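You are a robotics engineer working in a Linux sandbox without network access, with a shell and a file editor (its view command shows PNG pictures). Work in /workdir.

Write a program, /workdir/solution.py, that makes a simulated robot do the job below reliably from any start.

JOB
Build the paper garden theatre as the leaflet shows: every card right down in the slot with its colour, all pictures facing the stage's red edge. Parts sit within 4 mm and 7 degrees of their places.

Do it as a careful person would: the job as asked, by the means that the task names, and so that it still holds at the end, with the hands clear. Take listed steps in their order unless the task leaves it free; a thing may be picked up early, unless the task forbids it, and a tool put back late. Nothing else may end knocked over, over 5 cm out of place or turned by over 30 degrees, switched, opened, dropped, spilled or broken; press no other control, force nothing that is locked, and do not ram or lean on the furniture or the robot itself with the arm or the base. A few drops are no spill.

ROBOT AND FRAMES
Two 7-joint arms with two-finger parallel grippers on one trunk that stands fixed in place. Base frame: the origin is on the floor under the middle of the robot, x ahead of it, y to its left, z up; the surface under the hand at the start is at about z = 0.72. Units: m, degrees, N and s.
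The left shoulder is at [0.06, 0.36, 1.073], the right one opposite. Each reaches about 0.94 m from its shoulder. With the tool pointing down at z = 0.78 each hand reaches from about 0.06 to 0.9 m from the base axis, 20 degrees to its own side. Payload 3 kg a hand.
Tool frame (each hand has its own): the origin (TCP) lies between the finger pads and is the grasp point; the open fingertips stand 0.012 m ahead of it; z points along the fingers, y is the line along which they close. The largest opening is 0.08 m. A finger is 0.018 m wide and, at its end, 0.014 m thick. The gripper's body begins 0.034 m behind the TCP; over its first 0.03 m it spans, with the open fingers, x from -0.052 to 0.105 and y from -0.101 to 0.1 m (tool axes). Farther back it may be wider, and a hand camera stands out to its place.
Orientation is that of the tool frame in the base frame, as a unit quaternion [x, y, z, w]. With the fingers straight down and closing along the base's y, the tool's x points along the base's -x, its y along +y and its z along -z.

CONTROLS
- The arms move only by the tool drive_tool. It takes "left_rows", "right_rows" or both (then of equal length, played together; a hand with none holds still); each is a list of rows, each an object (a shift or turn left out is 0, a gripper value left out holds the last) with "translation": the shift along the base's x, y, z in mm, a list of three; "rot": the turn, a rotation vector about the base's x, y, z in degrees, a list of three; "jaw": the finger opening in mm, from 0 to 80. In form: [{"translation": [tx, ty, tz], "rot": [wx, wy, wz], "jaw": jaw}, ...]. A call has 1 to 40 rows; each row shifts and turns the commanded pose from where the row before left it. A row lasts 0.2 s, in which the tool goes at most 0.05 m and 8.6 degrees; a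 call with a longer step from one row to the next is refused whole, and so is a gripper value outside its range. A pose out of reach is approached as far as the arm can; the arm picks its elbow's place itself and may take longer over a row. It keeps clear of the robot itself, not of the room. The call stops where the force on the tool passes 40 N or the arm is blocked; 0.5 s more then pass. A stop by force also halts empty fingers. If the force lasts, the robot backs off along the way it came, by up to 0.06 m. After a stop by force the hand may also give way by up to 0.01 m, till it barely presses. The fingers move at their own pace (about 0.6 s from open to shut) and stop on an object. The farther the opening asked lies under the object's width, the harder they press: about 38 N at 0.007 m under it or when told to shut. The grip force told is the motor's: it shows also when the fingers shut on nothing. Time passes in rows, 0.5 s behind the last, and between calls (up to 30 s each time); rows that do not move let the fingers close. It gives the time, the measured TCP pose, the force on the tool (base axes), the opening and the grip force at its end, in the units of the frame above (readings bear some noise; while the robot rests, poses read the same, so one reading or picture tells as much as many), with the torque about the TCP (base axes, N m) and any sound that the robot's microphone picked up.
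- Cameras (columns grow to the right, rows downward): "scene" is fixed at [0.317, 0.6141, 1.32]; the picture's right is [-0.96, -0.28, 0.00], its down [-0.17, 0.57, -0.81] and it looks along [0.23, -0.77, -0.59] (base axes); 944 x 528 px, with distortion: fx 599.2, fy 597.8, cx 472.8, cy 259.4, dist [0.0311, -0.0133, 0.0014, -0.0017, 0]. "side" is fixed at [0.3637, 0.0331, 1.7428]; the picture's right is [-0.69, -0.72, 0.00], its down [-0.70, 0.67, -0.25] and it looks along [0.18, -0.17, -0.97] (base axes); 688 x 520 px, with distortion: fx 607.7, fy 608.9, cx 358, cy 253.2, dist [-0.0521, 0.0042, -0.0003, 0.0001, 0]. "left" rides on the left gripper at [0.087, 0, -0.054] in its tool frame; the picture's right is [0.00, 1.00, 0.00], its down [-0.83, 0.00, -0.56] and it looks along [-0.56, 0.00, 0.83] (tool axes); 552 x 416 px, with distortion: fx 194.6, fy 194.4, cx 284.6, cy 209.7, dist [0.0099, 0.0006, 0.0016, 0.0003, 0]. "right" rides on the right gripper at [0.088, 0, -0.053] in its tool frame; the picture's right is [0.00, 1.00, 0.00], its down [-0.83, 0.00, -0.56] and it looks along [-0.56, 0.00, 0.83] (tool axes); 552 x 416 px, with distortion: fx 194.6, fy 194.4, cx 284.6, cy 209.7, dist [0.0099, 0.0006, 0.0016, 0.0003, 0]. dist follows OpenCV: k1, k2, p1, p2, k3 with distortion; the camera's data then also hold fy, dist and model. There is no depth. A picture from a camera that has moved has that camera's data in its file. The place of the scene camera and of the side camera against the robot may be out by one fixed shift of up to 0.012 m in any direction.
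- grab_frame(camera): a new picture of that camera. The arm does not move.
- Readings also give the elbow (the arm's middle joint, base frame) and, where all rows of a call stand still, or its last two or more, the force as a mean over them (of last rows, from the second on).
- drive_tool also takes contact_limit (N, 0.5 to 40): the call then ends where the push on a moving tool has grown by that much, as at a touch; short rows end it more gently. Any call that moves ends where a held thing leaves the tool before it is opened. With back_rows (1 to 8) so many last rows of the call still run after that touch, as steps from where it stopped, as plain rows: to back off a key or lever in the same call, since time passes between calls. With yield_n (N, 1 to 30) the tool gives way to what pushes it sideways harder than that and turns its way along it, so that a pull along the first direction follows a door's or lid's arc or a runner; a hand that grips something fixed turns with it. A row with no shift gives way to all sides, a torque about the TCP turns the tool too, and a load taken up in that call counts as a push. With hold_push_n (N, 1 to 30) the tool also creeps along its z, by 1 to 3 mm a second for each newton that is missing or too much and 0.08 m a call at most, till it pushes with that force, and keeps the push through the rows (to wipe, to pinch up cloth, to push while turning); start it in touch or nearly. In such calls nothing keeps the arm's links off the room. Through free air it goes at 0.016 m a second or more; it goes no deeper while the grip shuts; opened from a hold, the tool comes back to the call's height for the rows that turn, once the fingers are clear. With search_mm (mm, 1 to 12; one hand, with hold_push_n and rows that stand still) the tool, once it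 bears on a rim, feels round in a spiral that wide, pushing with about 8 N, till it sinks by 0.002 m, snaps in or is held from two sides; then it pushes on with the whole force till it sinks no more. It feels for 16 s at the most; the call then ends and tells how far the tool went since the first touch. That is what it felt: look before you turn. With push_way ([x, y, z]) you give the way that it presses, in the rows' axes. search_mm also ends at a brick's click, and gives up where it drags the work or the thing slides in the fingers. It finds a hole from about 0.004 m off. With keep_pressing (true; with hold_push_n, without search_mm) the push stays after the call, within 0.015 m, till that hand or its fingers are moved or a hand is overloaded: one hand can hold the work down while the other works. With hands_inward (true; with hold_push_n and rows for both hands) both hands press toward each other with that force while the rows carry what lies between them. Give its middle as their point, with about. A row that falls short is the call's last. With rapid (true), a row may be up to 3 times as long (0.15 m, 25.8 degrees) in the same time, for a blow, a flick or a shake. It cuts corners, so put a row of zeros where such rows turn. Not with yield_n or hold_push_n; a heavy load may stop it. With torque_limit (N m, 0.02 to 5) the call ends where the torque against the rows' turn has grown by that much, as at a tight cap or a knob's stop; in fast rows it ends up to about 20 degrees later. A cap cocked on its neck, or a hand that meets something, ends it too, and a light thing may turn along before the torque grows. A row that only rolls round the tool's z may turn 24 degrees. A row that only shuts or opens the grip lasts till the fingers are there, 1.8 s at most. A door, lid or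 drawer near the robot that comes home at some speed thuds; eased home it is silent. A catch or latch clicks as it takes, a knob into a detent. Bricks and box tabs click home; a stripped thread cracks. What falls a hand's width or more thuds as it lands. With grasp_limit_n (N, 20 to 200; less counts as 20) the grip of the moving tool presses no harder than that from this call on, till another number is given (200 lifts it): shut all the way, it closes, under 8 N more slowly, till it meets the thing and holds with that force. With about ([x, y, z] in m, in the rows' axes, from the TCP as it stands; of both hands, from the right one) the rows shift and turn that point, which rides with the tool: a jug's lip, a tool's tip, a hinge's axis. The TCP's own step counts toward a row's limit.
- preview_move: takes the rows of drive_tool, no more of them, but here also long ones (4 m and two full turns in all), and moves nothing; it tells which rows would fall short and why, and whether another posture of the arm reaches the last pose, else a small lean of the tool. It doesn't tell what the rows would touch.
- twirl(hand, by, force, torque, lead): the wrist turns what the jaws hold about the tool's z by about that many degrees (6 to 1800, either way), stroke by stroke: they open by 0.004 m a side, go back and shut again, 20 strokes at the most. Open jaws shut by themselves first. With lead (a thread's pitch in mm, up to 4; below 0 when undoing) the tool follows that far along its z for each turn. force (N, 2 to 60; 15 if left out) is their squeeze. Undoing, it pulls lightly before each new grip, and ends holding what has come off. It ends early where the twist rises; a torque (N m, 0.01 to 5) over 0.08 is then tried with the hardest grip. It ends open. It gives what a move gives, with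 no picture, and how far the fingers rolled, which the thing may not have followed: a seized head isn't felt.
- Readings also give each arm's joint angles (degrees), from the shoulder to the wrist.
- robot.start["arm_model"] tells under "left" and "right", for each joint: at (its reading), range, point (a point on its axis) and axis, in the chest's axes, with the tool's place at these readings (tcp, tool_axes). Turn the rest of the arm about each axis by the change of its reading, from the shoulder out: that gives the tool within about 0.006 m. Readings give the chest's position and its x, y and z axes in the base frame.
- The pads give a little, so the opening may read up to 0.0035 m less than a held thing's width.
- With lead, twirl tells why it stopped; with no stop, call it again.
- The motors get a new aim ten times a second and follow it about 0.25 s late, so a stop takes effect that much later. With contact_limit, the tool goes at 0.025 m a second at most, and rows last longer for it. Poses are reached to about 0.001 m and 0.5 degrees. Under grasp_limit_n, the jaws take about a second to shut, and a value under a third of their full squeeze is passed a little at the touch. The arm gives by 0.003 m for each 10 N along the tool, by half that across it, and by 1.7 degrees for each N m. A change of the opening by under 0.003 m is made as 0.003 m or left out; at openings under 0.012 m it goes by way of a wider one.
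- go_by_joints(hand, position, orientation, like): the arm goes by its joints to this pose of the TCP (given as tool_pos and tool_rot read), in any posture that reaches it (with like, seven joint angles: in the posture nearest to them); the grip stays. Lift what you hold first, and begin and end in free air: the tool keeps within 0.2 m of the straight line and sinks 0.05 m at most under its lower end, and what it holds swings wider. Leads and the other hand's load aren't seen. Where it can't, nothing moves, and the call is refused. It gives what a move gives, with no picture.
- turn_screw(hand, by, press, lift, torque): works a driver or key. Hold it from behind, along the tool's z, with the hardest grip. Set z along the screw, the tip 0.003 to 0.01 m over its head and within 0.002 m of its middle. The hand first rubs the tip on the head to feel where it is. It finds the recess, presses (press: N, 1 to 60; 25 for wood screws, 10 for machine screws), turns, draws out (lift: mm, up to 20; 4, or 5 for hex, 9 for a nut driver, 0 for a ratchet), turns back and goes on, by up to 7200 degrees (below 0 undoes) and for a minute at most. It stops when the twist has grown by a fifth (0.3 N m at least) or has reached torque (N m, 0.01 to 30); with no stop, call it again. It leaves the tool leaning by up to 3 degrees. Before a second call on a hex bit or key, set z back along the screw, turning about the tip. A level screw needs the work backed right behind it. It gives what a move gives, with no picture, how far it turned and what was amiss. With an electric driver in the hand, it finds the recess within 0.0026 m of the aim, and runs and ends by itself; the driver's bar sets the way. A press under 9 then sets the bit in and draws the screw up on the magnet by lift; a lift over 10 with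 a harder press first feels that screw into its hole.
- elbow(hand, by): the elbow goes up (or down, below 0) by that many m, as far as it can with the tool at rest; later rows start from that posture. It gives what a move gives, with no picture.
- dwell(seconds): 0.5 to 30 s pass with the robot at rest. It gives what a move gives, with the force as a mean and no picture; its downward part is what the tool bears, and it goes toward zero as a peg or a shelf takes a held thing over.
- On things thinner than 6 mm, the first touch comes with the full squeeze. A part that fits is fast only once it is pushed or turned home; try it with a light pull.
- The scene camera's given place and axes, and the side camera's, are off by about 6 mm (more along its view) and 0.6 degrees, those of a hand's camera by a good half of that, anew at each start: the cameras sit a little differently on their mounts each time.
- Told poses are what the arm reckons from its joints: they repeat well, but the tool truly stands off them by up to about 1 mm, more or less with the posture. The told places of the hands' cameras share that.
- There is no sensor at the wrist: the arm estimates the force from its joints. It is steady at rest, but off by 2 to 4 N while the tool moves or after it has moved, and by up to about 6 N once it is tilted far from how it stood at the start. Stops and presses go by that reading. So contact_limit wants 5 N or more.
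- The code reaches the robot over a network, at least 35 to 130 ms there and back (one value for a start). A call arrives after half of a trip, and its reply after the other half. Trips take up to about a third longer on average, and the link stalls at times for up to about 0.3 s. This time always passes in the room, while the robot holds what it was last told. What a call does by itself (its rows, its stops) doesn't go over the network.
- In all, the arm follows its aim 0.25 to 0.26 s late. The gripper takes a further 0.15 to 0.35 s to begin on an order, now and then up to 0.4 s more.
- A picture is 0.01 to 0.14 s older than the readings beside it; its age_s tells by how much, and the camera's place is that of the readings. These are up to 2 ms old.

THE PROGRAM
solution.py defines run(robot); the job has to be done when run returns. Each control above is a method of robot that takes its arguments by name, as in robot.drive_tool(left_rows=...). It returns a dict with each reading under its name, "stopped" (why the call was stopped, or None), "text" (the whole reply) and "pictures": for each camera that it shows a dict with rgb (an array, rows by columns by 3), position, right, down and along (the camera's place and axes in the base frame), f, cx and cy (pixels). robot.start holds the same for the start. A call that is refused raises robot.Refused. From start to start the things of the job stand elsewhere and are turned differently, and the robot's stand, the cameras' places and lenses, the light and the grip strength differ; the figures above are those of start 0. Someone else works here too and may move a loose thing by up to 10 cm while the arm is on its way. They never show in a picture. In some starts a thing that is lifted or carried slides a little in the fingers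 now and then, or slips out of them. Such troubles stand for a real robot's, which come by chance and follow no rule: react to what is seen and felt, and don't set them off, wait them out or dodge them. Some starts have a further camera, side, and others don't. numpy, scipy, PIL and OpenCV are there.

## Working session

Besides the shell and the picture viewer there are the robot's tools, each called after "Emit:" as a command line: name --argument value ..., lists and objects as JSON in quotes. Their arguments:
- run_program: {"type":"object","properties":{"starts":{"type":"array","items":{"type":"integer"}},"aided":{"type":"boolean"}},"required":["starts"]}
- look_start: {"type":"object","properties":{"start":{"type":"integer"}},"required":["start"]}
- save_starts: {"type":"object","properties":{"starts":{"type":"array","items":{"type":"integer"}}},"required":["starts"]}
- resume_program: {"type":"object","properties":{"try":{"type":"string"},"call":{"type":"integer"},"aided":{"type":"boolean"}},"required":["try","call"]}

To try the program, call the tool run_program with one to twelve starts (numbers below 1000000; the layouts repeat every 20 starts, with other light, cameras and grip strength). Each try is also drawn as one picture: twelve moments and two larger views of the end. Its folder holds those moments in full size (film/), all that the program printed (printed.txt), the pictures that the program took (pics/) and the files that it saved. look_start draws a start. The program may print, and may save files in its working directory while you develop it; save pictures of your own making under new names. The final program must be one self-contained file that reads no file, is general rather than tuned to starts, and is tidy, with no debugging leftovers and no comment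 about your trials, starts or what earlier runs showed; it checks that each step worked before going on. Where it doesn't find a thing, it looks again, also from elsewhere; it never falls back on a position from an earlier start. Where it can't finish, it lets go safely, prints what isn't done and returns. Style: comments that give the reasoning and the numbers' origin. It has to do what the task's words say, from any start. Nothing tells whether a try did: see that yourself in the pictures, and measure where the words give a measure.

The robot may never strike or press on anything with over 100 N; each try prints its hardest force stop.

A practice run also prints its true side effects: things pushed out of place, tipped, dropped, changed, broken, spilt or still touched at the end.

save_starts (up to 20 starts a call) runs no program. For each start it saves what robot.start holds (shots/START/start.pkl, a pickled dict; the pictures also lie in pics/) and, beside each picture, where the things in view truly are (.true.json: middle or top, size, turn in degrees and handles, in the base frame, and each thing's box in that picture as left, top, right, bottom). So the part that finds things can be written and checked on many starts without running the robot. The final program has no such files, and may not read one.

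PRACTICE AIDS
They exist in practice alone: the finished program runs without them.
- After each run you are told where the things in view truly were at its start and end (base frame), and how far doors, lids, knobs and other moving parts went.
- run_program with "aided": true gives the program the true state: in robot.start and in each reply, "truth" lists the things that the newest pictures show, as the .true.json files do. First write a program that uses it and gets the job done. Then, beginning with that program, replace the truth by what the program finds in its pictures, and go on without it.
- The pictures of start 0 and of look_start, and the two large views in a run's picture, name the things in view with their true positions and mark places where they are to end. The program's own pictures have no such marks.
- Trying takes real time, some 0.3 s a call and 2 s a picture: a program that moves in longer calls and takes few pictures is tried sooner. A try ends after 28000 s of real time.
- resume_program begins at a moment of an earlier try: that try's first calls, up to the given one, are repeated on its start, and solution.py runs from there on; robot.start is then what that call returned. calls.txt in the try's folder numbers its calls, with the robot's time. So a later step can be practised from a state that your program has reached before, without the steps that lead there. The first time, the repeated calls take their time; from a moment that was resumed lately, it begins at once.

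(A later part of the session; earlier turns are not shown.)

```bash
cd /workdir; cat src/c_vision.py
```

```text
# ---------------------------------------------------------------------------
# Seeing: known shapes are matched to the edges and colours of pictures
# ---------------------------------------------------------------------------

ZOOM = 2     # pictures are straightened at twice their size, for sub-pixel edges
COARSE = 4   # what hides what is kept for every fourth of those pixels


class Layer:
    """Two values for each pixel, packed into small integers since many views are kept."""

    def __init__(self, values, limit, kind=np.uint8, shrink=1):
        self.zero, self.shrink = np.iinfo(kind).max // 2, shrink
        self.scale = np.float32(limit / self.zero)
        values = cv2.resize(values, None, fx=1 / shrink, fy=1 / shrink, interpolation=cv2.INTER_AREA)
        self.packed = (np.clip(values, -limit, limit) / self.scale + (self.zero + 0.5)).astype(kind)

    def unpack(self, packed):
        return (packed.astype(np.float32) - self.zero) * self.scale

    def at(self, pixels):
        return self.unpack(cv2.remap(self.packed, (pixels + 0.5) / self.shrink - 0.5, None,
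                                     cv2.INTER_LINEAR, borderMode=cv2.BORDER_REPLICATE))


class View:
    """One picture from a hand's camera."""

    def __init__(self, picture, tool):
        self.tool, self.fixed = tool, []   # fixed: the hands, as they stood in the way
        axes = np.stack([picture[k] for k in ("right", "down", "along")], 1)
        # The camera's told axes are finer than the tool's, but its told place has
        # an error that doesn't turn with the hand: hang it on the tool's place.
        self.anchor = pose(tool[:3, 3], Rotation.from_matrix(axes).as_matrix())
        self.told_mount = shift(*place(inverse(self.anchor), 1000 * np.array(picture["position"])))
        self.pose = self.anchor @ self.told_mount
        self.white = np.zeros(2, np.float32)
        f, cx, cy = (picture[k] for k in ("f", "cx", "cy"))
        self.f, self.centre = ZOOM * f, np.float32([ZOOM * cx, ZOOM * cy])
        self.size = ZOOM * np.array(picture["rgb"].shape[1::-1])
        lens = np.array([[f, 0, cx], [0, picture.get("fy", f), cy], [0, 0, 1]])
        ideal = np.array([[self.f, 0, ZOOM * cx], [0, self.f, ZOOM * cy], [0, 0, 1]])
        maps = cv2.initUndistortRectifyMap(lens, np.array(picture.get("dist", np.zeros(5)), float),
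                                           None, ideal, self.size.tolist(), cv2.CV_32FC1)
        rgb = cv2.remap(np.ascontiguousarray(picture["rgb"]), *maps, cv2.INTER_CUBIC,
                        borderMode=cv2.BORDER_REPLICATE)
        smooth = cv2.GaussianBlur(rgb.astype(np.float32), (0, 0), 1.0)
        colours = chroma(smooth)
        self.chroma = Layer(colours, 1.8, shrink=ZOOM)
        # Gradients of logarithms are the same in sun and shade; colour counts for
        # more than brightness, since shadows have little of it.
        layers = np.dstack([np.log(smooth + 12).mean(-1), 1.5 * colours])
        gx, gy = (cv2.Sobel(layers, -1, *way, scale=ZOOM / 8) for way in ((1, 0), (0, 1)))
        xx, xy, yy = (gx * gx).sum(-1), (gx * gy).sum(-1), (gy * gy).sum(-1)
        strength = np.dstack([xx - yy, 2 * xy])
        self.strength = Layer(strength, 1.5, np.uint16)
        # Edge direction as a doubled angle, of length 1 for any clear edge; 0.045
        # per pixel is about three times the cameras' grain.
        self.ways = {0: Layer(strength / (xx + yy + 0.045 ** 2)[..., None], 1.0)}
        self.depth = None

    def edge_ways(self, blur):
        if blur not in self.ways:
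            ways = cv2.GaussianBlur(self.ways[0].unpack(self.ways[0].packed), (0, 0), blur)
            self.ways[blur] = Layer(ways * np.float32(np.hypot(1, blur / 3)), 1.8, shrink=ZOOM if blur > 1 else 1)
        return self.ways[blur]

    def cover(self, things):
        """Note how far each ray gets before one of these things stops it."""
        pixels = grid(*(np.arange(COARSE / 2, n, COARSE) for n in self.size[::-1]))[:, ::-1]
        rays = np.c_[(pixels - self.centre) / self.f, np.ones(len(pixels))].astype(np.float32)
        lengths = np.linalg.norm(rays, axis=1)
        depth = np.full(len(rays), 1e4, np.float32)
        for thing in things:
            shape, own = thing.shape, inverse(thing.pose) @ self.pose
            eye, middle = own[:3, 3], place(inverse(own), shape.middle)
            tangent = np.sqrt(max(middle @ middle - shape.radius ** 2, 0))
            near = np.flatnonzero((rays @ middle > tangent * lengths) | (tangent == 0))
            ways = rays[near] @ own[:3, :3].T + 1e-9
            ends = np.stack([(np.r_[corner, z] - eye) / ways
                             for corner, z in zip((shape.low, shape.high), shape.faces)])
            first, last = np.maximum(ends.min(0).max(1), 1), ends.max(0).min(1)
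            near, ways, first, last = (a[first < last] for a in (near, ways, first, last))
            for share in (0.02, 0.35, 0.65, 0.98):
                at = first + share * (last - first)
                hit = shape.outside(eye + ways * at[:, None]) < 0.5
                depth[near[hit]] = np.minimum(depth[near[hit]], at[hit])
        depth = depth.reshape(self.size[1] // COARSE, -1)
        self.depth = np.pad(cv2.erode(depth, np.ones((2, 2), np.uint8))[2:-2, 2:-2], 2)
        return self

    def project(self, points):
        """Pixels of points in the camera's frame, and which of them nothing hides."""
        pixels = (points[..., :2] * (self.f / np.maximum(points[..., 2:], 1)) + self.centre)
        pixels = np.clip(pixels, -9, 9999).astype(np.float32)
        limit = cv2.remap(self.depth, pixels / COARSE - 0.5, None, cv2.INTER_NEAREST)
        return pixels, (points[..., 2] < limit + 4) & (points[..., 2] > 25)


def likeness(seen, colour):
    """1 for the same colour, 0 for another. Strong colours fade most in glare."""
    spread = 0.17 + 0.22 * np.linalg.norm(colour, axis=-1)
    return np.exp(-((seen - colour) ** 2).sum(-1) / (2 * spread ** 2))


def rate(shape, poses, views, blur=0):
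    """For each pose: how well edges agree, how well colours do, and the share that shows.

    Edges give 0 for chance and near 1 for a clean outline. Colours count against
    wood, the colour of board, holders and table alike.
    """
    points, ways, printed = shape.edges["coarse" if blur else "fine"]
    points, ways, spots = (np.float32(a.T) for a in (points, ways, shape.spots))
    sums = np.zeros((6, len(poses)), np.float32)
    for view, start in itertools.product(views, range(0, len(poses), 2000)):
        own = np.float32(inverse(view.pose) @ poses[start:start + 2000])
        middle = own[:, :3, :3] @ np.float32(shape.middle) + own[:, :3, 3]
        inside = np.flatnonzero(np.abs(middle[:, :2]).max(1) < 1.5 * middle[:, 2])
        if not len(inside):
            continue
        own, rows = own[inside], start + inside
        front = (own[:, :3, 2] * middle[inside]).sum(1) < 0
        face = own[:, :3, 3] + own[:, :3, 2] * np.float32(np.where(front, *shape.faces[::-1]))[:, None]
        at = (own[:, :3, :2] @ points + face[..., None]).transpose(0, 2, 1)
        way = own[:, :3, :2] @ ways
        pixels, shows = view.project(at)
        far = np.maximum(at[..., 2], 25)
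        dx, dy = ((way[:, i] - at[..., i] / far * way[:, 2]) / far for i in (0, 1))
        length = np.sqrt(dx * dx + dy * dy) + 1e-9
        seen = view.edge_ways(blur).at(pixels)
        agree = (seen[..., 0] * (dy * dy - dx * dx) - 2 * seen[..., 1] * dx * dy) / length ** 2
        # Near and square views count most, as they show the most pixels of the shape.
        weight = np.minimum(100 * length, 0.9) ** 2 * (front[:, None] | ~printed)
        sums[0, rows] += (agree * weight * shows).sum(1)
        sums[1, rows] += (weight * shows).sum(1)
        sums[2, rows] += weight.sum(1)
        pixels, shows = view.project((own[:, :3, :2] @ spots + face[..., None]).transpose(0, 2, 1))
        seen = view.chroma.at(pixels) - view.white
        wanted = np.where(front[:, None, None], shape.colours, shape.back)
        agree = likeness(seen, wanted) - likeness(seen, chroma(WOOD)) * (1 - likeness(wanted, chroma(WOOD)))
        area = np.abs((own[:, :3, 2] * middle[inside]).sum(1)) / (middle[inside] ** 2).sum(1) ** 1.5
        sums[3, rows] += (agree * shows).mean(1) * area * 1e4
        sums[4, rows] += shows.mean(1) * area * 1e4
        sums[5, rows] += area * 1e4
    # A pose can't win by hiding most of itself, or by lying where views are poor.
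    edges = sums[0] / (np.maximum(sums[1], 0.4 * sums[2]) + 0.05 * len(printed))
    colours = sums[3] / (np.maximum(sums[4], 0.4 * sums[5]) + 0.03)
    return edges, colours, sums[1] / (sums[2] + 1e-6)


def merit(shape, poses, views, blur=0):
    edges, colours, _ = rate(shape, poses, views, blur)
    return edges + 0.5 * colours


def jiggled(shape, poses, sixes):
    """Poses shifted and turned about the shape's middle, in its own axes."""
    return poses @ pose(shape.middle) @ step(sixes) @ pose(-shape.middle)


def climb(shape, poses, views, spread, blurs=(5, 5, 3, 3, 2, 2, 1, 0, 0), tries=80):
    """Improve several poses at once by ever smaller random steps; best first."""
    dice = np.random.default_rng(0)
    poses = np.array(poses)
    for i, blur in enumerate(blurs):
        sixes = dice.normal(size=(len(poses), tries, 6)) * spread * 0.15 ** (i / len(blurs))
        sixes[:, 0] = 0
        tried = jiggled(shape, poses[:, None], sixes)
        merits = merit(shape, tried.reshape(-1, 4, 4), views, blur).reshape(-1, tries)
        poses, merits = tried[np.arange(len(poses)), merits.argmax(1)], merits.max(1)
    order = np.argsort(-merits)
    return poses[order], merits[order]


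def best_apart(shape, poses, merits, count, apart):
    """The best poses, leaving out those that lie within 'apart' mm of a better one."""
    order = np.argsort(-merits)[:200 * count]
    marks = np.array([np.r_[shape.low, 0, 1], np.r_[shape.high, 0, 1], np.r_[shape.middle, 1]])
    spots = poses[order][:, :3] @ marks.T
    free, kept = np.ones(len(order), bool), []
    while free.any() and len(kept) < count:
        kept.append(np.argmax(free))
        free &= np.linalg.norm(spots - spots[kept[-1]], axis=1).max(1) > apart
    return poses[order[kept]]


def shortlist(shape, batches, views, blur, count, apart):
    """The best poses out of more than are good to keep at once."""
    kept, merits = [], []
    for poses in batches:
        rated = merit(shape, poses, views, blur)
        best = np.argsort(-rated)[:10 * count]
        kept.append(poses[best])
        merits.append(rated[best])
    return best_apart(shape, np.concatenate(kept), np.concatenate(merits), count, apart)


def edge_offsets(shape, where, view, reach):
    """How many pixels beside the shape's edges the picture has them, with weights and
    with the change of these offsets for each of the six ways that the shape can move."""
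    points, ways, printed = shape.edges["fine"]
    own = inverse(view.pose) @ where
    eye = inverse(own)[:3, 3]
    near, far = shape.faces[::-1] if eye[2] > shape.middle[2] else shape.faces
    # The near face shows its whole rim; of the far face only the rim behind a wall
    # that is turned to the camera shows, and a board's shadow blurs a thick one.
    outward = np.c_[ways[:, 1], -ways[:, 0]]
    outward *= np.sign(shape.outside(points + outward) - shape.outside(points - outward))[:, None]
    behind = ~printed & (((eye[:2] - points) * outward).sum(1) > 0) & (abs(far - near) <= CARD)
    ahead = ~printed | (near > far)
    points = np.vstack([np.c_[points[pick], np.full(pick.sum(), z)]
                        for pick, z in ((ahead, near), (behind, far))])
    at, way = place(own, points), np.vstack([ways[ahead], ways[behind]]) @ own[:3, :2].T
    pixels, shows = (a[0] for a in view.project(at[None]))
    flat = at[:, :2] / np.maximum(at[:, 2:], 25)
    along = way[:, :2] - flat * way[:, 2:]
    normal = unit(np.c_[along[:, 1], -along[:, 0]])
    steps = np.linspace(-reach, reach, 17)
    seen = view.strength.at(np.float32(pixels[:, None] + normal[:, None] * steps[:, None]))
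    nx, ny = normal[:, :1], normal[:, 1:]
    energy = np.maximum(seen[..., 0] * (nx * nx - ny * ny) + 2 * seen[..., 1] * nx * ny, 0)
    pull = energy ** 1.5 * np.exp(-(1.3 * steps / reach) ** 2) + 1e-12
    weights = shows * energy.max(1) / (energy.max(1) + 0.03 ** 2)
    weights *= np.minimum(np.linalg.norm(along, axis=1), 1)
    slope = np.c_[normal, -(normal * flat).sum(1)] * view.f / np.maximum(at[:, 2:], 25) @ own[:3, :3]
    return (pull @ steps / pull.sum(1), weights,
            np.c_[slope, np.radians(np.cross(points, slope))])


def fit(shape, guess, views, sigma, reaches=(6, 5, 4, 3, 3)):
    """Least squares on the edges, held to the guess by sigma (mm and degrees, own axes).
    Returns the pose and its covariance."""
    where, prior = guess, np.diag(1 / np.square(np.array(sigma, float)))
    for reach in reaches:
        offsets, weights, slopes = (np.concatenate(a) for a in zip(
            *[edge_offsets(shape, where, view, reach) for view in views]))
        strayed, change = six_of(inverse(guess) @ where), np.zeros(6)
        for scale in (0.4, 0.2, 0.2, 0.2):
            robust = weights / (1 + ((offsets - slopes @ change) / (scale * reach)) ** 2)
            known = slopes.T @ (slopes * robust[:, None]) + prior
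            change = np.linalg.solve(known, slopes.T @ (robust * offsets) - prior @ strayed)
        where = where @ step(change)
    return where, np.linalg.inv(known)


def hand_eye(shape, stage, views, mount):
    """The camera's place on its hand, and the stage's pose, from views of the stage.

    Half turns of the hand tell a shifted camera from a shifted stage, and leans tell
    its height. Told poses scatter by about 0.3 mm and 0.05 degrees between postures.
    """
    guess, values = (mount, stage), np.zeros(12)
    for reaches in ((20, 16, 12, 10, 8, 6, 5, 4, 3), (8, 6, 5, 4, 3, 3)):
        sights = []
        for view in views:
            view.pose = view.anchor @ mount
            where, spread = fit(shape, stage, [view], (8, 8, 8, 1, 1, 1), reaches)
            lever = np.eye(6)
            lever[:3, 3:] = np.radians(np.cross(np.eye(3), place(inverse(stage), view.tool[:3, 3])))
            spread += lever @ np.diag(np.repeat([0.3, 0.05], 3) ** 2) @ lever.T
            sights.append((view.anchor, inverse(view.pose) @ where,
                           np.linalg.cholesky(np.linalg.inv(spread)).T))

        def misfit(values):
            camera, back = guess[0] @ step(values[:6]), inverse(guess[1] @ step(values[6:]))
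            errors = [weight @ six_of(back @ anchor @ camera @ seen) for anchor, seen, weight in sights]
            # Mounts are off by some 4 mm and 0.4 degrees; the table is level.
            return np.r_[np.ravel(errors), values / (4, 4, 4, 0.4, 0.4, 0.4, 50, 50, 3, 0.15, 0.15, 50)]

        values = least_squares(misfit, values, loss="soft_l1").x
        mount, stage = guess[0] @ step(values[:6]), guess[1] @ step(values[6:])
    return mount, stage
```

```bash
cd /workdir; cat src/d_room.py src/e_grips.py src/f_hand.py
```

```text
# ---------------------------------------------------------------------------
# What stands where, and how much room there is
# ---------------------------------------------------------------------------

BOARD_X, BOARD_Y = (-200, 128), (-388, 400)   # the board under the kit, in the stage's frame
HOLDER = 10.0                                 # height of the holders and of the stage's cleats
TALLEST = 113.0 - STAGE_HEIGHT                # a wide card on the board, over the stage's top


def gaps(movers, things, enough=25.0):
    """For each pose of the movers, their least distance from the things, up to 'enough'."""
    least = np.full(len(movers[0].pose), enough)
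    for mover, thing in itertools.product(movers, things):
        if thing.shape.gap(place(inverse(thing.pose), place(mover.pose, mover.shape.middle))).min() \
                > mover.shape.radius + enough:
            continue
        there = inverse(thing.pose) @ mover.pose
        pairs = (mover.shape, there, thing.shape), (thing.shape, inverse(there), mover.shape)
        near = np.flatnonzero(np.max([b.gap(place(at, a.middle)) - a.radius for a, at, b in pairs], 0) < least)
        for first, (a, at, b) in itertools.product(range(0, len(near), 300), pairs):
            some = near[first:first + 300]
            least[some] = np.minimum(least[some], b.gap(place(at[some], a.skin)).min(1))
    return least


def open_lines(eyes, points, things):
    """For each eye, which of the points no thing hides from it."""
    clear = np.ones((len(eyes), len(points)), bool)
    for thing in things:
        shape, back = thing.shape, inverse(thing.pose)
        starts = place(back, points)
        ways = place(back, eyes)[:, None] - starts + 1e-9
        ends = np.stack([(np.r_[corner, z] - starts) / ways
                         for corner, z in zip((shape.low, shape.high), shape.faces)])
        first, last = np.maximum(ends.min(0).max(-1), 0), np.minimum(ends.max(0).min(-1), 1)
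        clear &= (first >= last) | (shape.outside(starts + ways * (first + last)[..., None] / 2) > 0)
    return clear


class Room:
    """The stage, the parts and the furniture. The kit goes where the stage goes, since
    holders and cleats are on one loose board."""

    def __init__(self):
        self.parts = kit_parts()
        self.stage = Thing("stage", stage_shape(self.parts))
        self.fittings, self.furniture = [], []

    def set_stage(self, where):
        if self.stage.pose is None:
            floor, (x0, x1), (y0, y1) = -STAGE_HEIGHT, BOARD_X, BOARD_Y
            top = floor - BOARD
            self.fittings = [Thing("cleats", Block(-103, 83, -88, 88, floor, floor + HOLDER), where=where)]
            # The leaflet leans back by 35 degrees behind the board. Nothing is looked at far
            # beyond the board's ends, so the hands keep within bounds there.
            self.furniture = [
                Thing("board", Block(x0, x1, y0, y1, top, floor), where=where),
                Thing("table", Block(x0 - 25, x1 + 300, y0 - 300, y1 + 300, top - 40, top), where=where),
                Thing("leaflet", Block(0, 60, y0, y1, 0, 300), where=where @ shift(x1 + 10, 0, top) @ turn(y=35)),
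                Thing("bound", Block(-600, 600, y0 - 400, y0 - 300, -100, 700), where=where),
                Thing("bound", Block(-600, 600, y1 + 450, y1 + 550, -100, 700), where=where)]
        else:
            change = where @ inverse(self.stage.pose)
            for thing in self.fittings + self.furniture[:1] + self.parts:
                if thing.pose is not None:
                    thing.pose = change @ thing.pose
        self.stage.pose = where

    def add_holder(self, part):
        """A holder is 16 mm thick and ends 6 mm beyond the card's foot; a comb has two posts."""
        half = part.shape.skin[part.shape.skin[:, 1] < HOLDER, 0].max() + 6
        spans = [(-51, -39, 0, 13), (39, 51, 0, 13)] if "comb" in part.name else [(-half, half, 0, HOLDER)]
        self.fittings += [Thing("holder", Block(*span, -8, 8), where=part.pose) for span in spans]

    def kit(self, *but):
        return [thing for thing in self.parts + self.fittings + [self.stage]
                if thing.pose is not None and thing not in but]

    def seat_of(self, part):
        return self.stage.pose @ part.seat

    def misplacement(self, part):
        """How far a part's middle is from its place, how far above it, and its turn."""
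        off = place(part.pose, part.shape.middle) - place(self.seat_of(part), part.shape.middle)
        return norm(off), off[2], angle_between(part.pose, self.seat_of(part))

    def is_home(self, part):
        """The job allows 4 mm and 7 degrees. A wide card that is right down may lean in the
        play of its slot, which takes up to 3.4 mm of that until the combs set it upright."""
        return part.pose is not None and np.all(np.less(self.misplacement(part), (3.9, 2, 6)))


# ---------------------------------------------------------------------------
# Ways to hold a card
# ---------------------------------------------------------------------------

# The tool's poses in the card's frame, the widths between the pads, and how poor each is.
Grips = namedtuple("Grips", "poses widths costs")


def lever_cost(shape, poses):
    """Far from the card's middle, and most of all sideways, a grip lets it turn."""
    return norm(poses[:, :2, 3] - shape.middle[:2]) / 150 + np.abs(poses[:, 0, 3]) / 100


def face_grips(shape):
    """The pads on the two faces, the fingers coming over the edge from any side."""
    spacing = shape.span / 24
    u, v, lean = grid(spacing * np.arange(-12, 13), np.arange(1, shape.high[1], 3),
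                      [0, 10, -10, 20, -20, 30, -30, 45, -45, 60, -60, 90, -90, 135, -135, 180]).T
    poses = shift(u, v) @ turn(z=lean) @ turn(x=90)
    covered = np.clip(0.5 - shape.outside(place(poses, PAD)) / 3, 0, 1).mean(1)
    poses = (poses[covered > 0.55, None] @ SIDES).reshape(-1, 4, 4)
    costs = 4 * (1 - np.repeat(covered[covered > 0.55], 2)) + lever_cost(shape, poses)
    clear = gaps(gripper(poses, CARD)[2:], [Thing("card", shape, where=np.eye(4))], 6.0) >= 6
    return Grips(poses[clear], np.full(clear.sum(), CARD), costs[clear])


def edge_grips(shape):
    """The fingertips on two facing edges, for a card that lies on one face. The tips
    end 1 mm short of that face."""
    rim = np.vstack([along_edge(ring, 0.4)[0] for ring in shape.rings])
    points = np.vstack([rim, shape.inner_points(1.0, 0.0)])
    found = []
    for angle in range(0, 180, 10):
        frame = turn(z=angle)
        along, across = (points @ frame[:2, :2]).T
        for track in np.arange(along.min() - 4, along.max() + 4, shape.span / 35):
            under = np.flatnonzero(np.abs(along - track) < FINGER.faces[1])
            under = under[np.argsort(across[under])]
            for piece in np.split(under, 1 + np.flatnonzero(np.diff(across[under]) > 3)):
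                first, last = across[piece[[0, -1]]]
                touches = [along[piece[np.abs(across[piece] - end) < 0.5]] for end in (first, last)]
                start, end = max(t.min() for t in touches), min(t.max() for t in touches)
                aside = abs((start + end) / 2 - track)
                # The two touches must face each other, well inside the fingers' width.
                if 6 < last - first < 50 and end - start > 1 and aside < 5:
                    cost = 1.5 * max(1 - (end - start) / 10, 0) + aside / 10
                    found += [(frame @ shift(track, (first + last) / 2) @ face @ side
                               @ shift(z=CARD / 2 - 1 - FINGERTIP), last - first, cost)
                              for face in turn(x=[0, 180]) for side in SIDES]
    if not found:
        return Grips(np.zeros((0, 4, 4)), np.zeros(0), np.zeros(0))
    poses, widths, costs = map(np.array, zip(*found))
    clear = gaps(gripper(poses, opening(widths)), [Thing("card", shape, where=np.eye(4))], 4.0) >= 4
    return Grips(poses[clear], widths[clear], (costs + lever_cost(shape, poses))[clear])


def opening(width):
    """The opening on the way in and out: 6 mm of air on either side."""
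    return width + 12


def tipped(degrees):
    """A card tipped forward or back in the play of its slot."""
    return shift(y=3) @ turn(x=degrees) @ shift(y=-3)


# ---------------------------------------------------------------------------
# The arms
# ---------------------------------------------------------------------------

UP = np.array([0.0, 0.0, 1.0])
DOWN = turn(y=180)   # fingers straight down, camera toward the robot


class Trouble(Exception):
    """A step didn't work. The job looks again and goes on from what it sees."""


def pointing(yaw, pitch=0.0):
    """Fingers down; a pitch above 0 leans them away from the camera's side."""
    return turn(z=yaw) @ turn(y=-np.asarray(pitch)) @ DOWN


def glides(start, goal):
    """Closely spaced poses from start to goal, for each way that the hand can spin."""
    leans, yaws = [], []
    for tool in (start, goal):
        leans.append(unit(np.cross(tool[:3, 2], UP)) * arccos(-tool[2, 2]))
        yaws.append(six_of(turn(*-leans[-1]) @ tool @ DOWN)[5])
    short = wrapped(yaws[1] - yaws[0])
    for spin in (short, short - np.copysign(360, short)):
        count = max(distance_between(start, goal) / 6, abs(spin) / 3, norm(leans[1] - leans[0]) / 3)
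        share = np.linspace(0, 1, 2 + int(count))
        yield (pose(start[:3, 3] + np.outer(share, goal[:3, 3] - start[:3, 3]))
               @ turn(*(leans[0] + np.outer(share, leans[1] - leans[0])).T)
               @ pointing(yaws[0] + share * spin))


class Hand:
    """One arm with its gripper and camera."""

    def __init__(self, robot, name):
        self.robot, self.name, self.side = robot, name, 1 if name == "left" else -1
        self.shoulder = 1000 * np.add(robot.start["chest position"],
                                      robot.start["arm_model"][name]["point"][0])
        self.other = None
        self.part = self.grip = self.width = None   # what it holds, and the tool's pose on it
        self.read(robot.start)
        view = View(robot.start["pictures"][name], self.tool)
        self.mount = view.told_mount
        self.eye = inverse(self.tool) @ view.pose   # the camera in the tool's frame
        self.white = np.zeros(2, np.float32)
        # Beside its own shoulder and high up, it is out of the other arm's way.
        self.rest = shift(420, 450 * self.side, 1070) @ DOWN

    def read(self, reply):
        self.tool = pose(1000 * np.array(reply[self.name + "_tool_pos"]),
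                         Rotation.from_quat(reply[self.name + "_tool_rot"]).as_matrix())
        self.jaw = 1000 * reply[self.name + "_grip_width"]
        self.force = np.array(reply[self.name + "_wrist_force"])
        self.elbow = 1000 * np.array(reply[self.name + "_elbow"])
        if self.part:
            self.part.pose = self.tool @ inverse(self.grip)

    def solids(self):
        return gripper(self.tool, self.jaw)

    def strain(self, tools, limit=1.0):
        """How awkward these poses are, with the elbow straight up; infinite out of reach.

        From the arm's model: upper arm 326.6 mm, forearm 392.8 mm with its axis 12.1
        degrees off that line, then 88 mm aside and 207 mm along the tool to the TCP.
        """
        z = tools[..., :3, 2]
        flange = tools[..., :3, 3] - 207 * z - self.shoulder
        forearm, level = unit(flange), unit(np.cross(UP, flange))
        for _ in range(3):
            # The wrist's hinge is square to the tool; the elbow swings to keep it near level.
            hinge = unit(np.cross(forearm, z) + 0.6 * (level - z * dot(level, z)[..., None]))
            outward = np.cross(z, hinge)
            wrist = flange - 88 * outward
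            stretch, way = norm(wrist), unit(wrist)
            droop = np.radians(12.1 + arccos((392.8 ** 2 + stretch ** 2 - 326.6 ** 2) / (2 * 392.8 * stretch)))
            forearm = way * np.cos(droop)[..., None] - unit(np.cross(way, level)) * np.sin(droop)[..., None]
        # The wrist bends back to -33 degrees; the last joint turns 164 degrees either way.
        bend = np.degrees(np.arctan2(dot(forearm, outward), dot(forearm, z)))
        twist = np.degrees(np.arctan2(dot(tools[..., :3, 1], outward), -dot(tools[..., :3, 0], outward)))
        twist = np.abs(wrapped(twist - 45 * self.side))
        # Each of these is 0 while it is easy and 1 a little short of its limit.
        used = np.stack([(stretch - 670) / 43, (340 - stretch) / 60, (10 - bend) / 25,
                         (twist - 110) / 44, (340 - tools[..., 0, 3]) / 50]).clip(0)
        across = np.maximum(-self.side * tools[..., 1, 3] - 50, 0)
        return np.where(used.max(0) > limit, np.inf, (used ** 2).sum(0) + arccos(-z[..., 2]) / 40 + across / 300)

    def order(self, control, **arguments):
        """Call a control and take in its readings; tells why it was stopped, if it was."""
        try:
            reply = control(**arguments)
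        except self.robot.Refused as refusal:
            raise Trouble(f"a move was refused: {refusal}")
        self.read(reply)
        self.other.read(reply)
        if self.part and (self.jaw < 0.4 * self.width or "left the tool" in (reply["stopped"] or "")):
            part, self.part = self.part, None
            part.last, part.pose = part.pose, None
            raise Trouble(f"the {part.name} slipped out of the {self.name} hand")
        return reply["stopped"]

    def drive(self, rows, **options):
        return self.order(self.robot.drive_tool, **{self.name + "_rows": rows}, **options)

    def tuck_elbow(self):
        """Turns of the hand swing the elbow aside, where it could meet a wall."""
        aside = unit(np.cross(UP, place(self.tool, (0, 0, -207)) - self.shoulder))
        if abs(dot(self.elbow - self.shoulder, aside)) > 130:
            self.order(self.robot.elbow, hand=self.name, by=0.25)

    def follow(self, path, pace=40.0, jaw=None, still=0, **options):
        """Go along poses at some mm and at most 6 degrees a row; tells why it stopped short."""
        count = max(distance_between(path[0], path[-1]) / pace,
                    angle_between(path[1:], path[:-1]).sum() / 6)
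        marks = np.linspace(0, len(path) - 1, 2 + int(count))
        index = np.minimum(marks.astype(int), len(path) - 2)
        poses = path[index] @ step(six_of(inverse(path[index]) @ path[index + 1]) * (marks - index)[:, None])
        rows = [{"translation": (b - a)[:3, 3].tolist(), "rot": six_of(b @ inverse(a))[3:].tolist()}
                for a, b in zip(poses, poses[1:])] + [{}] * still
        if jaw is not None:
            rows[0]["jaw"] = jaw
        for first in range(0, len(rows), 40):
            stopped = self.drive(rows[first:first + 40], **options)
            if stopped:
                return stopped
        return None

    def move(self, goal, **options):
        """Go straight to a pose near by."""
        return self.follow(next(glides(self.tool, goal)), **options)

    def feel(self, goal, limit=6.5, pace=2.0):
        """Creep to a pose; tells whether something was touched before it."""
        return bool(self.move(goal, pace=pace, contact_limit=limit))

    def set_jaw(self, jaw, **options):
        # The jolt of the first touch may halt the fingers; they go on when told again.
        for _ in range(3):
            if not self.drive([{"jaw": jaw}], **options):
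                return

    def shut(self, width):
        """Close on a card, the last bit from near by so as not to jolt it. Edge to edge it
        gets the lightest grip that there is."""
        self.set_jaw(width + 2.5, grasp_limit_n=200)
        self.set_jaw(0, grasp_limit_n=20 if width > CARD else 200)

    def view(self):
        view = View(self.robot.grab_frame(camera=self.name)["pictures"][self.name], self.tool)
        view.pose, view.white = view.anchor @ self.mount, self.white
        view.fixed = self.solids()[:-1] + self.other.solids()
        return view
```

```bash
cd /workdir; cat src/g_crew.py
```

```text
# ---------------------------------------------------------------------------
# Moving about and looking
# ---------------------------------------------------------------------------

MARGIN = 12.0   # air round a hand and its load on the way
SURE = 0.5      # a part that is there has a merit of 0.6 to 1.2; clutter has less


def cheapest(costs, extra, count=1):
    """The cheapest options and their totals. The slow extra cost is worked out only
    for as many as may still win by a clear step."""
    order = np.argsort(costs)[:np.isfinite(costs).sum()]
    totals = np.full(len(costs), np.inf)
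    for first in range(0, len(order), 60):
        batch = order[first:first + 60]
        if (totals < costs[batch[0]] + 0.25).sum() >= count:
            break
        totals[batch] = costs[batch] + extra(batch)
    best = np.argsort(totals)[:min(count, np.isfinite(totals).sum())]
    return best, totals[best]


class Crew:
    """Both hands in the room: they get about in it and measure what is there."""

    def __init__(self, robot):
        self.room = Room()
        self.hands = [Hand(robot, name) for name in ("right", "left")]
        self.hands[0].other, self.hands[1].other = self.hands[::-1]

    def obstacles(self, hand):
        things = self.room.kit(hand.part) + self.room.furniture + hand.other.solids()
        for part in self.room.parts:
            if part.pose is None and part.last is not None:
                # A fallen part may stand anywhere near, so keep above its height there.
                zone = Block(-150, 150, -150, 150, -STAGE_HEIGHT, part.shape.high[1])
                things.append(Thing("doubt", zone, where=shift(*part.last[:2, 3], self.room.stage.pose[2, 3])))
        return things

    def air(self, hand, tools, things=None):
        """The room round a hand and its load at each of these poses."""
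        movers = gripper(tools, hand.jaw)
        if hand.part:
            movers.append(Thing("load", hand.part.shape, where=tools @ inverse(hand.grip)))
        return gaps(movers, self.obstacles(hand) if things is None else things, MARGIN)

    def way(self, hand, goal):
        """Legs to a pose: straight if that is free, else up, across and down."""
        def free(path, need, things=None):
            return (np.isfinite(hand.strain(path, 1.12)[1:]).all()
                    and self.air(hand, path, things).min() >= need)

        start = hand.tool
        for path in glides(start, goal):
            if free(path, MARGIN):
                return [path]
        snug = min(self.air(hand, goal[None])[0], 3.0) - 0.5
        for level in max(start[2, 3], goal[2, 3]) + np.arange(0, 250, 10):
            first, last = shift(z=level - start[2, 3]) @ start, shift(z=level - goal[2, 3]) @ goal
            rise, fall = next(glides(start, first)), next(glides(last, goal))
            for path in glides(first, last):
                # Straight up is the way out of anywhere, unless the other hand is there.
                if free(path, MARGIN) and free(fall, snug) and free(rise, 2.0, hand.other.solids()):
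                    return [rise, path, fall]
        raise Trouble(f"the {hand.name} hand has no free way")

    def travel(self, hand, goal):
        pace = 25.0 if hand.part else 40.0
        # After each eighth of a turn the elbow is seen to.
        legs = []
        for path in self.way(hand, goal):
            cuts = np.linspace(0, len(path) - 1, 2 + int(angle_between(path[1:], path[:-1]).sum() / 50)).astype(int)
            legs += [path[a:b + 1] for a, b in zip(cuts, cuts[1:])]
        for path in legs:
            for _ in range(3):
                if distance_between(hand.tool, path[-1]) < 2.5 and angle_between(hand.tool, path[-1]) < 1:
                    break
                # Rows count from the commanded pose, so the start's small error goes along.
                stopped = hand.follow(path, pace, still=2 * (path is legs[-1]))
                hand.tuck_elbow()
                if stopped:
                    raise Trouble(f"the {hand.name} hand was stopped on its way")
                path = next(glides(hand.tool, path[-1]))
            else:
                raise Trouble(f"the {hand.name} hand doesn't get there")

    def park(self, hand):
        self.travel(hand, hand.rest)

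    def view_from(self, hand, tool):
        self.travel(hand, tool)
        return hand.view()

    def screen(self, views, target, *more):
        """Mark in the views what other things hide of the target."""
        return [view.cover(view.fixed + self.room.kit(target) + list(more)) for view in views]

    def viewpoints(self, hand, points, front, like, distance, count, target=None):
        """Poses from which a hand's camera shows most of a flat patch, each from another
        side, with the hand turned as nearly 'like' a given pose as may be."""
        bearing, slope = np.radians(grid(np.arange(0, 360, 20), np.arange(-45, 76, 15)).T)
        ways = np.c_[np.cos(slope) * np.cos(bearing), np.cos(slope) * np.sin(bearing), np.sin(slope)]
        ways, far = np.tile(ways, (3, 1)), np.repeat([1.0, 1.3, 1.7], len(ways))
        eyes = points.mean(0) + ways * (distance * far)[:, None]
        clear = open_lines(eyes, points, self.room.kit(target) + self.room.furniture[:3] + hand.other.solids())
        turns = np.r_[like[None], pointing(*grid(np.arange(0, 360, 30), [-20, 0, 20]).T)][:, :3, :3]
        tools = pose(eyes[:, None] - turns @ hand.eye[:3, 3], turns)
        # The picture ends 54 degrees to the sides and 47 up; the fingers begin 19 degrees down.
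        x, y, z = np.moveaxis(place(inverse(tools @ hand.eye), points), -1, 0)
        shown = (clear[:, None] & (np.abs(x) < 1.15 * z) & (y > -0.85 * z) & (y < 0.22 * z)).mean(-1)
        eye, kind = np.nonzero(shown > 0.2)
        tools, facing = tools[eye, kind], ways[eye] @ front
        worth = shown[eye, kind] ** 2 * (0.2 + np.maximum(facing, -0.8 * facing)) / far[eye]
        costs = hand.strain(tools) / 5 + angle_between(tools, like) / 150 - np.log(worth)
        chosen = []
        for _ in range(count):
            best, _ = cheapest(costs, lambda i: np.where(self.air(hand, tools[i]) < MARGIN, np.inf, 0))
            if len(best):
                chosen.append(tools[best[0]])
                costs[arccos(ways[eye] @ ways[eye[best[0]]]) < 40] = np.inf
        if len(chosen) < 2:
            raise Trouble(f"the {hand.name} hand finds no place to look from")
        return chosen

    def look(self, hand, part, where, like):
        """Two close views of a part that is taken to be at 'where'."""
        shape = part.shape
        points = shape.edges["coarse"][0]
        points = place(where, np.c_[points, np.zeros(len(points))])
        tools = self.viewpoints(hand, points, where[:3, 2], like, 85 + shape.span / 2, 2, part)
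        tools.sort(key=lambda tool: distance_between(tool, hand.tool))
        return [self.view_from(hand, tool) for tool in tools]

    def measure(self, part, views, guess):
        """The part's pose near a guess, or None where the views don't show it.

        Slots and holders are square to the stage and only let a card lean, and most fallen
        cards lie level. Where the views allow such a pose, it is more exact than a free one.
        """
        shape, views = part.shape, self.screen(views, part)
        fits, bonuses = [], []
        for start in (guess, climb(shape, [guess] * 4, views, 4.0)[0][0]):
            free = fit(shape, start, views, (5, 5, 5, 5, 5, 5))[0]
            fits.append(free)
            bonuses.append(0.0)
            near = start if start is guess else free
            own = inverse(self.room.stage.pose) @ near
            upward = np.eye(3)[np.abs(own[2, :3]).argmax()]
            level = np.degrees(np.cross(upward * np.sign(upward @ own[2, :3]), own[2, :3]))
            square = (Rotation.from_matrix(own[:3, :3]).inv() * Rotation.create_group("O")).as_rotvec(degrees=True)
            square = square[norm(square).argmin()]
            for change, turns, bonus in ((square, 0 * upward, 0.08), (square, np.eye(3)[0], 0.05), (level, upward, 0.04)):
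                if norm(change) < 6:
                    neat = jiggled(shape, near, np.r_[0, 0, 0, change])
                    neat = climb(shape, [neat] * 2, views, np.r_[2, 2, 2, 2 * turns], (3, 2, 1, 0), 40)[0][0]
                    fits.append(fit(shape, neat, views, np.r_[5, 5, 5, 0.02 + 5 * turns], (3, 3, 3))[0])
                    bonuses.append(bonus)
        merits = merit(shape, np.array(fits), views, 1)
        best = np.argmax(merits + bonuses)
        return fits[best] if merits[best] > SURE else None

    def register(self, views):
        """Measure the stage anew: the board creeps, and each posture has its own error."""
        stage = self.room.stage
        where = fit(stage.shape, stage.pose, self.screen(views, stage), (3, 3, 0.5, 0.02, 0.02, 1),
                    (10, 8, 6, 5, 4, 3, 3))[0]
        found = rate(stage.shape, where[None], views)[0][0] > 0.3
        if found:
            self.room.set_stage(where)
        return found

    def find_stage(self):
        """Search the table from high above all that stands on it."""
        shape, hand, views = self.room.stage.shape, self.hands[0], []
        places = shift(*grid(np.arange(380, 900, 6), np.arange(-450, 300, 6), [720 + BOARD + STAGE_HEIGHT]).T)
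        for pair in (((560, -280), (560, -20)), ((660, -150), (460, -150)), ((600, 100), (600, -400))):
            for spot in pair:
                view = self.view_from(hand, shift(*spot, 1060) @ pointing(0, -15))
                views.append(view.cover(view.fixed))
            hopes = shortlist(shape, (places @ spin for spin in turn(z=np.arange(0, 360, 6))), views[-2:], 4, 12, 15)
            hopes, merits = climb(shape, hopes, views, np.array([4, 4, 2, 0, 0, 3]))
            if merits[0] > 0.5:
                self.room.set_stage(hopes[0])
                return
        raise Trouble("the stage is not to be seen")

    def circle_stage(self, hand):
        """Views of the stage with the hand spun and leant, all above the tallest card."""
        spot = place(self.room.stage.pose, (-10, 0, TALLEST + 31))
        outward = unit((spot - hand.shoulder) * (1, 1, 0))
        yaw = np.degrees(np.arctan2(outward[1], outward[0]))
        while dot(spot - hand.shoulder, outward) > 770:   # 40 mm short of full stretch
            spot -= 5 * outward
        tools = [pose(spot - back * outward + up * UP) @ pointing(yaw + spin, pitch)
                 for spin, pitch, back, up in ((-90, 0, 0, 0), (-45, 0, 50, 70), (0, 0, 0, 0), (0, 22, 50, 0),
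                                               (0, -25, 70, 20), (45, 0, 50, 70), (90, 0, 0, 0))]
        return [self.view_from(hand, tool) for tool in tools if np.isfinite(hand.strain(tool))]

    def calibrate(self, hand, views):
        """Find the camera's true mount, and its colour cast from the stage's green."""
        stage = self.room.stage
        hand.mount, where = hand_eye(stage.shape, stage.pose, self.screen(views, stage), views[0].told_mount)
        self.room.set_stage(where)
        spots, greens = np.c_[stage.shape.spots, np.zeros(len(stage.shape.spots))], []
        for view in views:
            pixels, shows = view.project(place(inverse(view.pose) @ where, spots)[None])
            greens.append(view.chroma.at(pixels)[shows])
        hand.white = np.median(np.vstack(greens), 0) - chroma(LAWN)

    def sweep(self, hand, height, spin):
        """Views over this hand's half of the board, from wherever the hand has room."""
        views = []
        for x, y in ((-260, 170), (-160, 170), (-60, 170), (-60, 320), (-160, 320), (-260, 320)):
            axes = (self.room.stage.pose @ pointing(-spin * hand.side, 10))[:3, :3]
            eye = place(self.room.stage.pose, (x + spin, (y + spin) * hand.side, height))
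            tool = pose(eye - axes @ hand.eye[:3, 3], axes)
            if np.isfinite(hand.strain(tool)) and self.air(hand, tool[None])[0] >= MARGIN:
                views.append(self.view_from(hand, tool))
        return views

    def find_standing(self, group, views):
        """Find parts of one kind that stand on the board. The clearest is taken first, so
        that what it hides is known when the next is looked for."""
        x, y, yaw = grid(np.arange(*BOARD_X, 5), np.arange(*BOARD_Y, 5), [0, 90]).T
        places = self.room.stage.pose @ shift(x, y, -STAGE_HEIGHT) @ turn(z=yaw) @ UPRIGHT
        hopes = {part: places for part in group if part.pose is None}
        # Wherever a card stands, a holder hides its foot.
        holders = Thing("holders", Block(*BOARD_X, *BOARD_Y, 0, HOLDER + 2),
                        where=self.room.stage.pose @ shift(z=-STAGE_HEIGHT))
        while hopes:
            views, finds = self.screen(views, None, holders), {}
            for part, poses in hopes.items():
                feet = place(poses, (0, HOLDER / 2, 0))
                poses = poses[np.min([thing.shape.gap(place(inverse(thing.pose), feet))
                                      for thing in self.room.kit()], 0) > 15]
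                merits = merit(part.shape, poses, views, 4)
                hopes[part] = poses[np.argsort(-merits)[:2000]]
                finds[part] = climb(part.shape, best_apart(part.shape, poses, merits, 8, 15), views,
                                    np.array([3, 0.5, 3, 0, 2, 0]), (4, 3, 2, 1, 0, 0), 30)
            part = max(finds, key=lambda part: finds[part][1][0])
            if finds[part][1][0] < SURE:
                break
            part.pose = finds[part][0][0]
            del hopes[part]
        # Cards of one kind look much alike, so deal the places out again, all at once.
        found = [part for part in group if part.pose is not None]
        table = np.zeros((len(found), len(found)))
        for row, tenant in zip(table, found):
            self.screen(views, tenant, holders)
            row[:] = [merit(part.shape, tenant.pose[None], views, 1)[0] for part in found]
        for where, index in zip([part.pose for part in found], linear_sum_assignment(-table)[1]):
            found[index].pose = where

    def survey(self):
        """Find the stage, calibrate both cameras and find the parts."""
        for hand in self.hands[::-1]:
            self.park(hand)
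        self.find_stage()
        circles, parts = {}, self.room.parts
        for hand in self.hands:
            circles[hand] = self.circle_stage(hand)
            self.calibrate(hand, circles[hand])
            self.park(hand)
        # The big parts are found from high up; then it is safe to go low for the small ones.
        for groups, height in (((parts[10:15], parts[15:17], parts[17:]), 217), ((parts[:10],), 142)):
            views = []
            for spin in (0, 45):
                if any(part.pose is None for group in groups for part in group):
                    for hand in self.hands:
                        views += self.sweep(hand, height, spin)
                        self.park(hand)
                    for group in groups:
                        self.find_standing(group, views)
        for part in parts:
            if part.pose is not None:
                self.room.add_holder(part)
        for hand in self.hands[::-1]:
            self.calibrate(hand, circles[hand])
            hand.set_jaw(opening(CARD))

    def likely_poses(self, part, centre, count=10000):
        """Batches of random poses of a fallen part near a place, each let down onto what is there."""
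        room, shape, dice = self.room, part.shape, np.random.default_rng(1)
        yield np.array([room.seat_of(part)] + [thing.pose for thing in room.fittings[1:]])
        corner, heights = centre[:2] - 400, np.zeros((400, 400), np.float32)
        outlines = [place(thing.pose, thing.shape.skin) for thing in room.kit(part) + room.furniture[:2]]
        for points in sorted(outlines, key=lambda points: points[:, 2].max()):
            hull = cv2.convexHull(np.int32((points[:, :2] - corner) / 2))
            cv2.fillConvexPoly(heights, hull, float(points[:, 2].max()))
        rim = np.vstack([along_edge(shape.rings[-1], shape.span / 8)[0], shape.spots[::3]])
        for _ in range(30):
            # Most lie flat, many lean a little on something, a few stand or lean steeply.
            kind = dice.choice(4, count, p=(0.4, 0.25, 0.1, 0.25))
            slope = np.choose(kind, (0, dice.uniform(3, 30, count), 90, dice.uniform(30, 90, count)))
            roll = np.where(kind == 2, dice.choice([0, 0, 90, 180, 270], count), dice.uniform(0, 360, count))
            poses = (shift(*(centre[:2] + dice.normal(0, 55, (count, 2)).clip(-200, 200)).T)
                     @ turn(z=dice.uniform(0, 360, count)) @ turn(x=slope) @ turn(z=roll)
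                     @ turn(y=[0, 180])[dice.integers(2, size=count)] @ pose(-shape.middle))
            points = place(poses, np.c_[rim, np.zeros(len(rim))])
            cells = np.int32((points[..., :2] - corner) / 2)
            poses[:, 2, 3] += (heights[cells[..., 1], cells[..., 0]] - points[..., 2]).max(1) + CARD / 2
            yield poses

    def search_near(self, part, centre):
        """Look for a fallen part round a place; tells whether it was found."""
        shape = part.shape
        hand = min(self.hands, key=lambda hand: norm(hand.shoulder - centre))
        self.park(hand.other)
        ground = np.c_[centre[:2] + grid(*[np.arange(-60, 61, 20)] * 2), np.full(49, self.room.stage.pose[2, 3] + 2)]
        tools = self.viewpoints(hand, ground, UP, hand.tool, 150 + shape.span / 2, 4)
        views = self.screen([self.view_from(hand, tool) for tool in tools], part)
        poses = shortlist(shape, self.likely_poses(part, centre), views, 5, 60, shape.span / 7)
        poses, merits = climb(shape, poses, views, np.array([4, 4, 4, 8, 8, 8]))
        solid = gaps([Thing("hope", shape, where=poses)], self.room.kit(part) + self.room.furniture) > -3
        merits -= 0.2 * ~solid
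        for guess in best_apart(shape, poses[merits > SURE - 0.15], merits[merits > SURE - 0.15], 3, shape.span / 3):
            part.pose = self.measure(part, views + self.look(hand, part, guess, hand.tool), guess)
            if part.pose is not None:
                return True
        return False

    def hunt(self, part):
        """Look for a lost part where it was last, then all over the board."""
        tiles = place(self.room.stage.pose, grid([-130, 30], np.arange(-320, 321, 160), [0]))
        if part.last is not None:
            last = place(part.last, part.shape.middle)
            tiles = np.vstack([last, tiles[np.argsort(norm(tiles - last))]])
        if not any(self.search_near(part, centre) for centre in tiles):
            raise Trouble(f"the {part.name} is not to be found")
```

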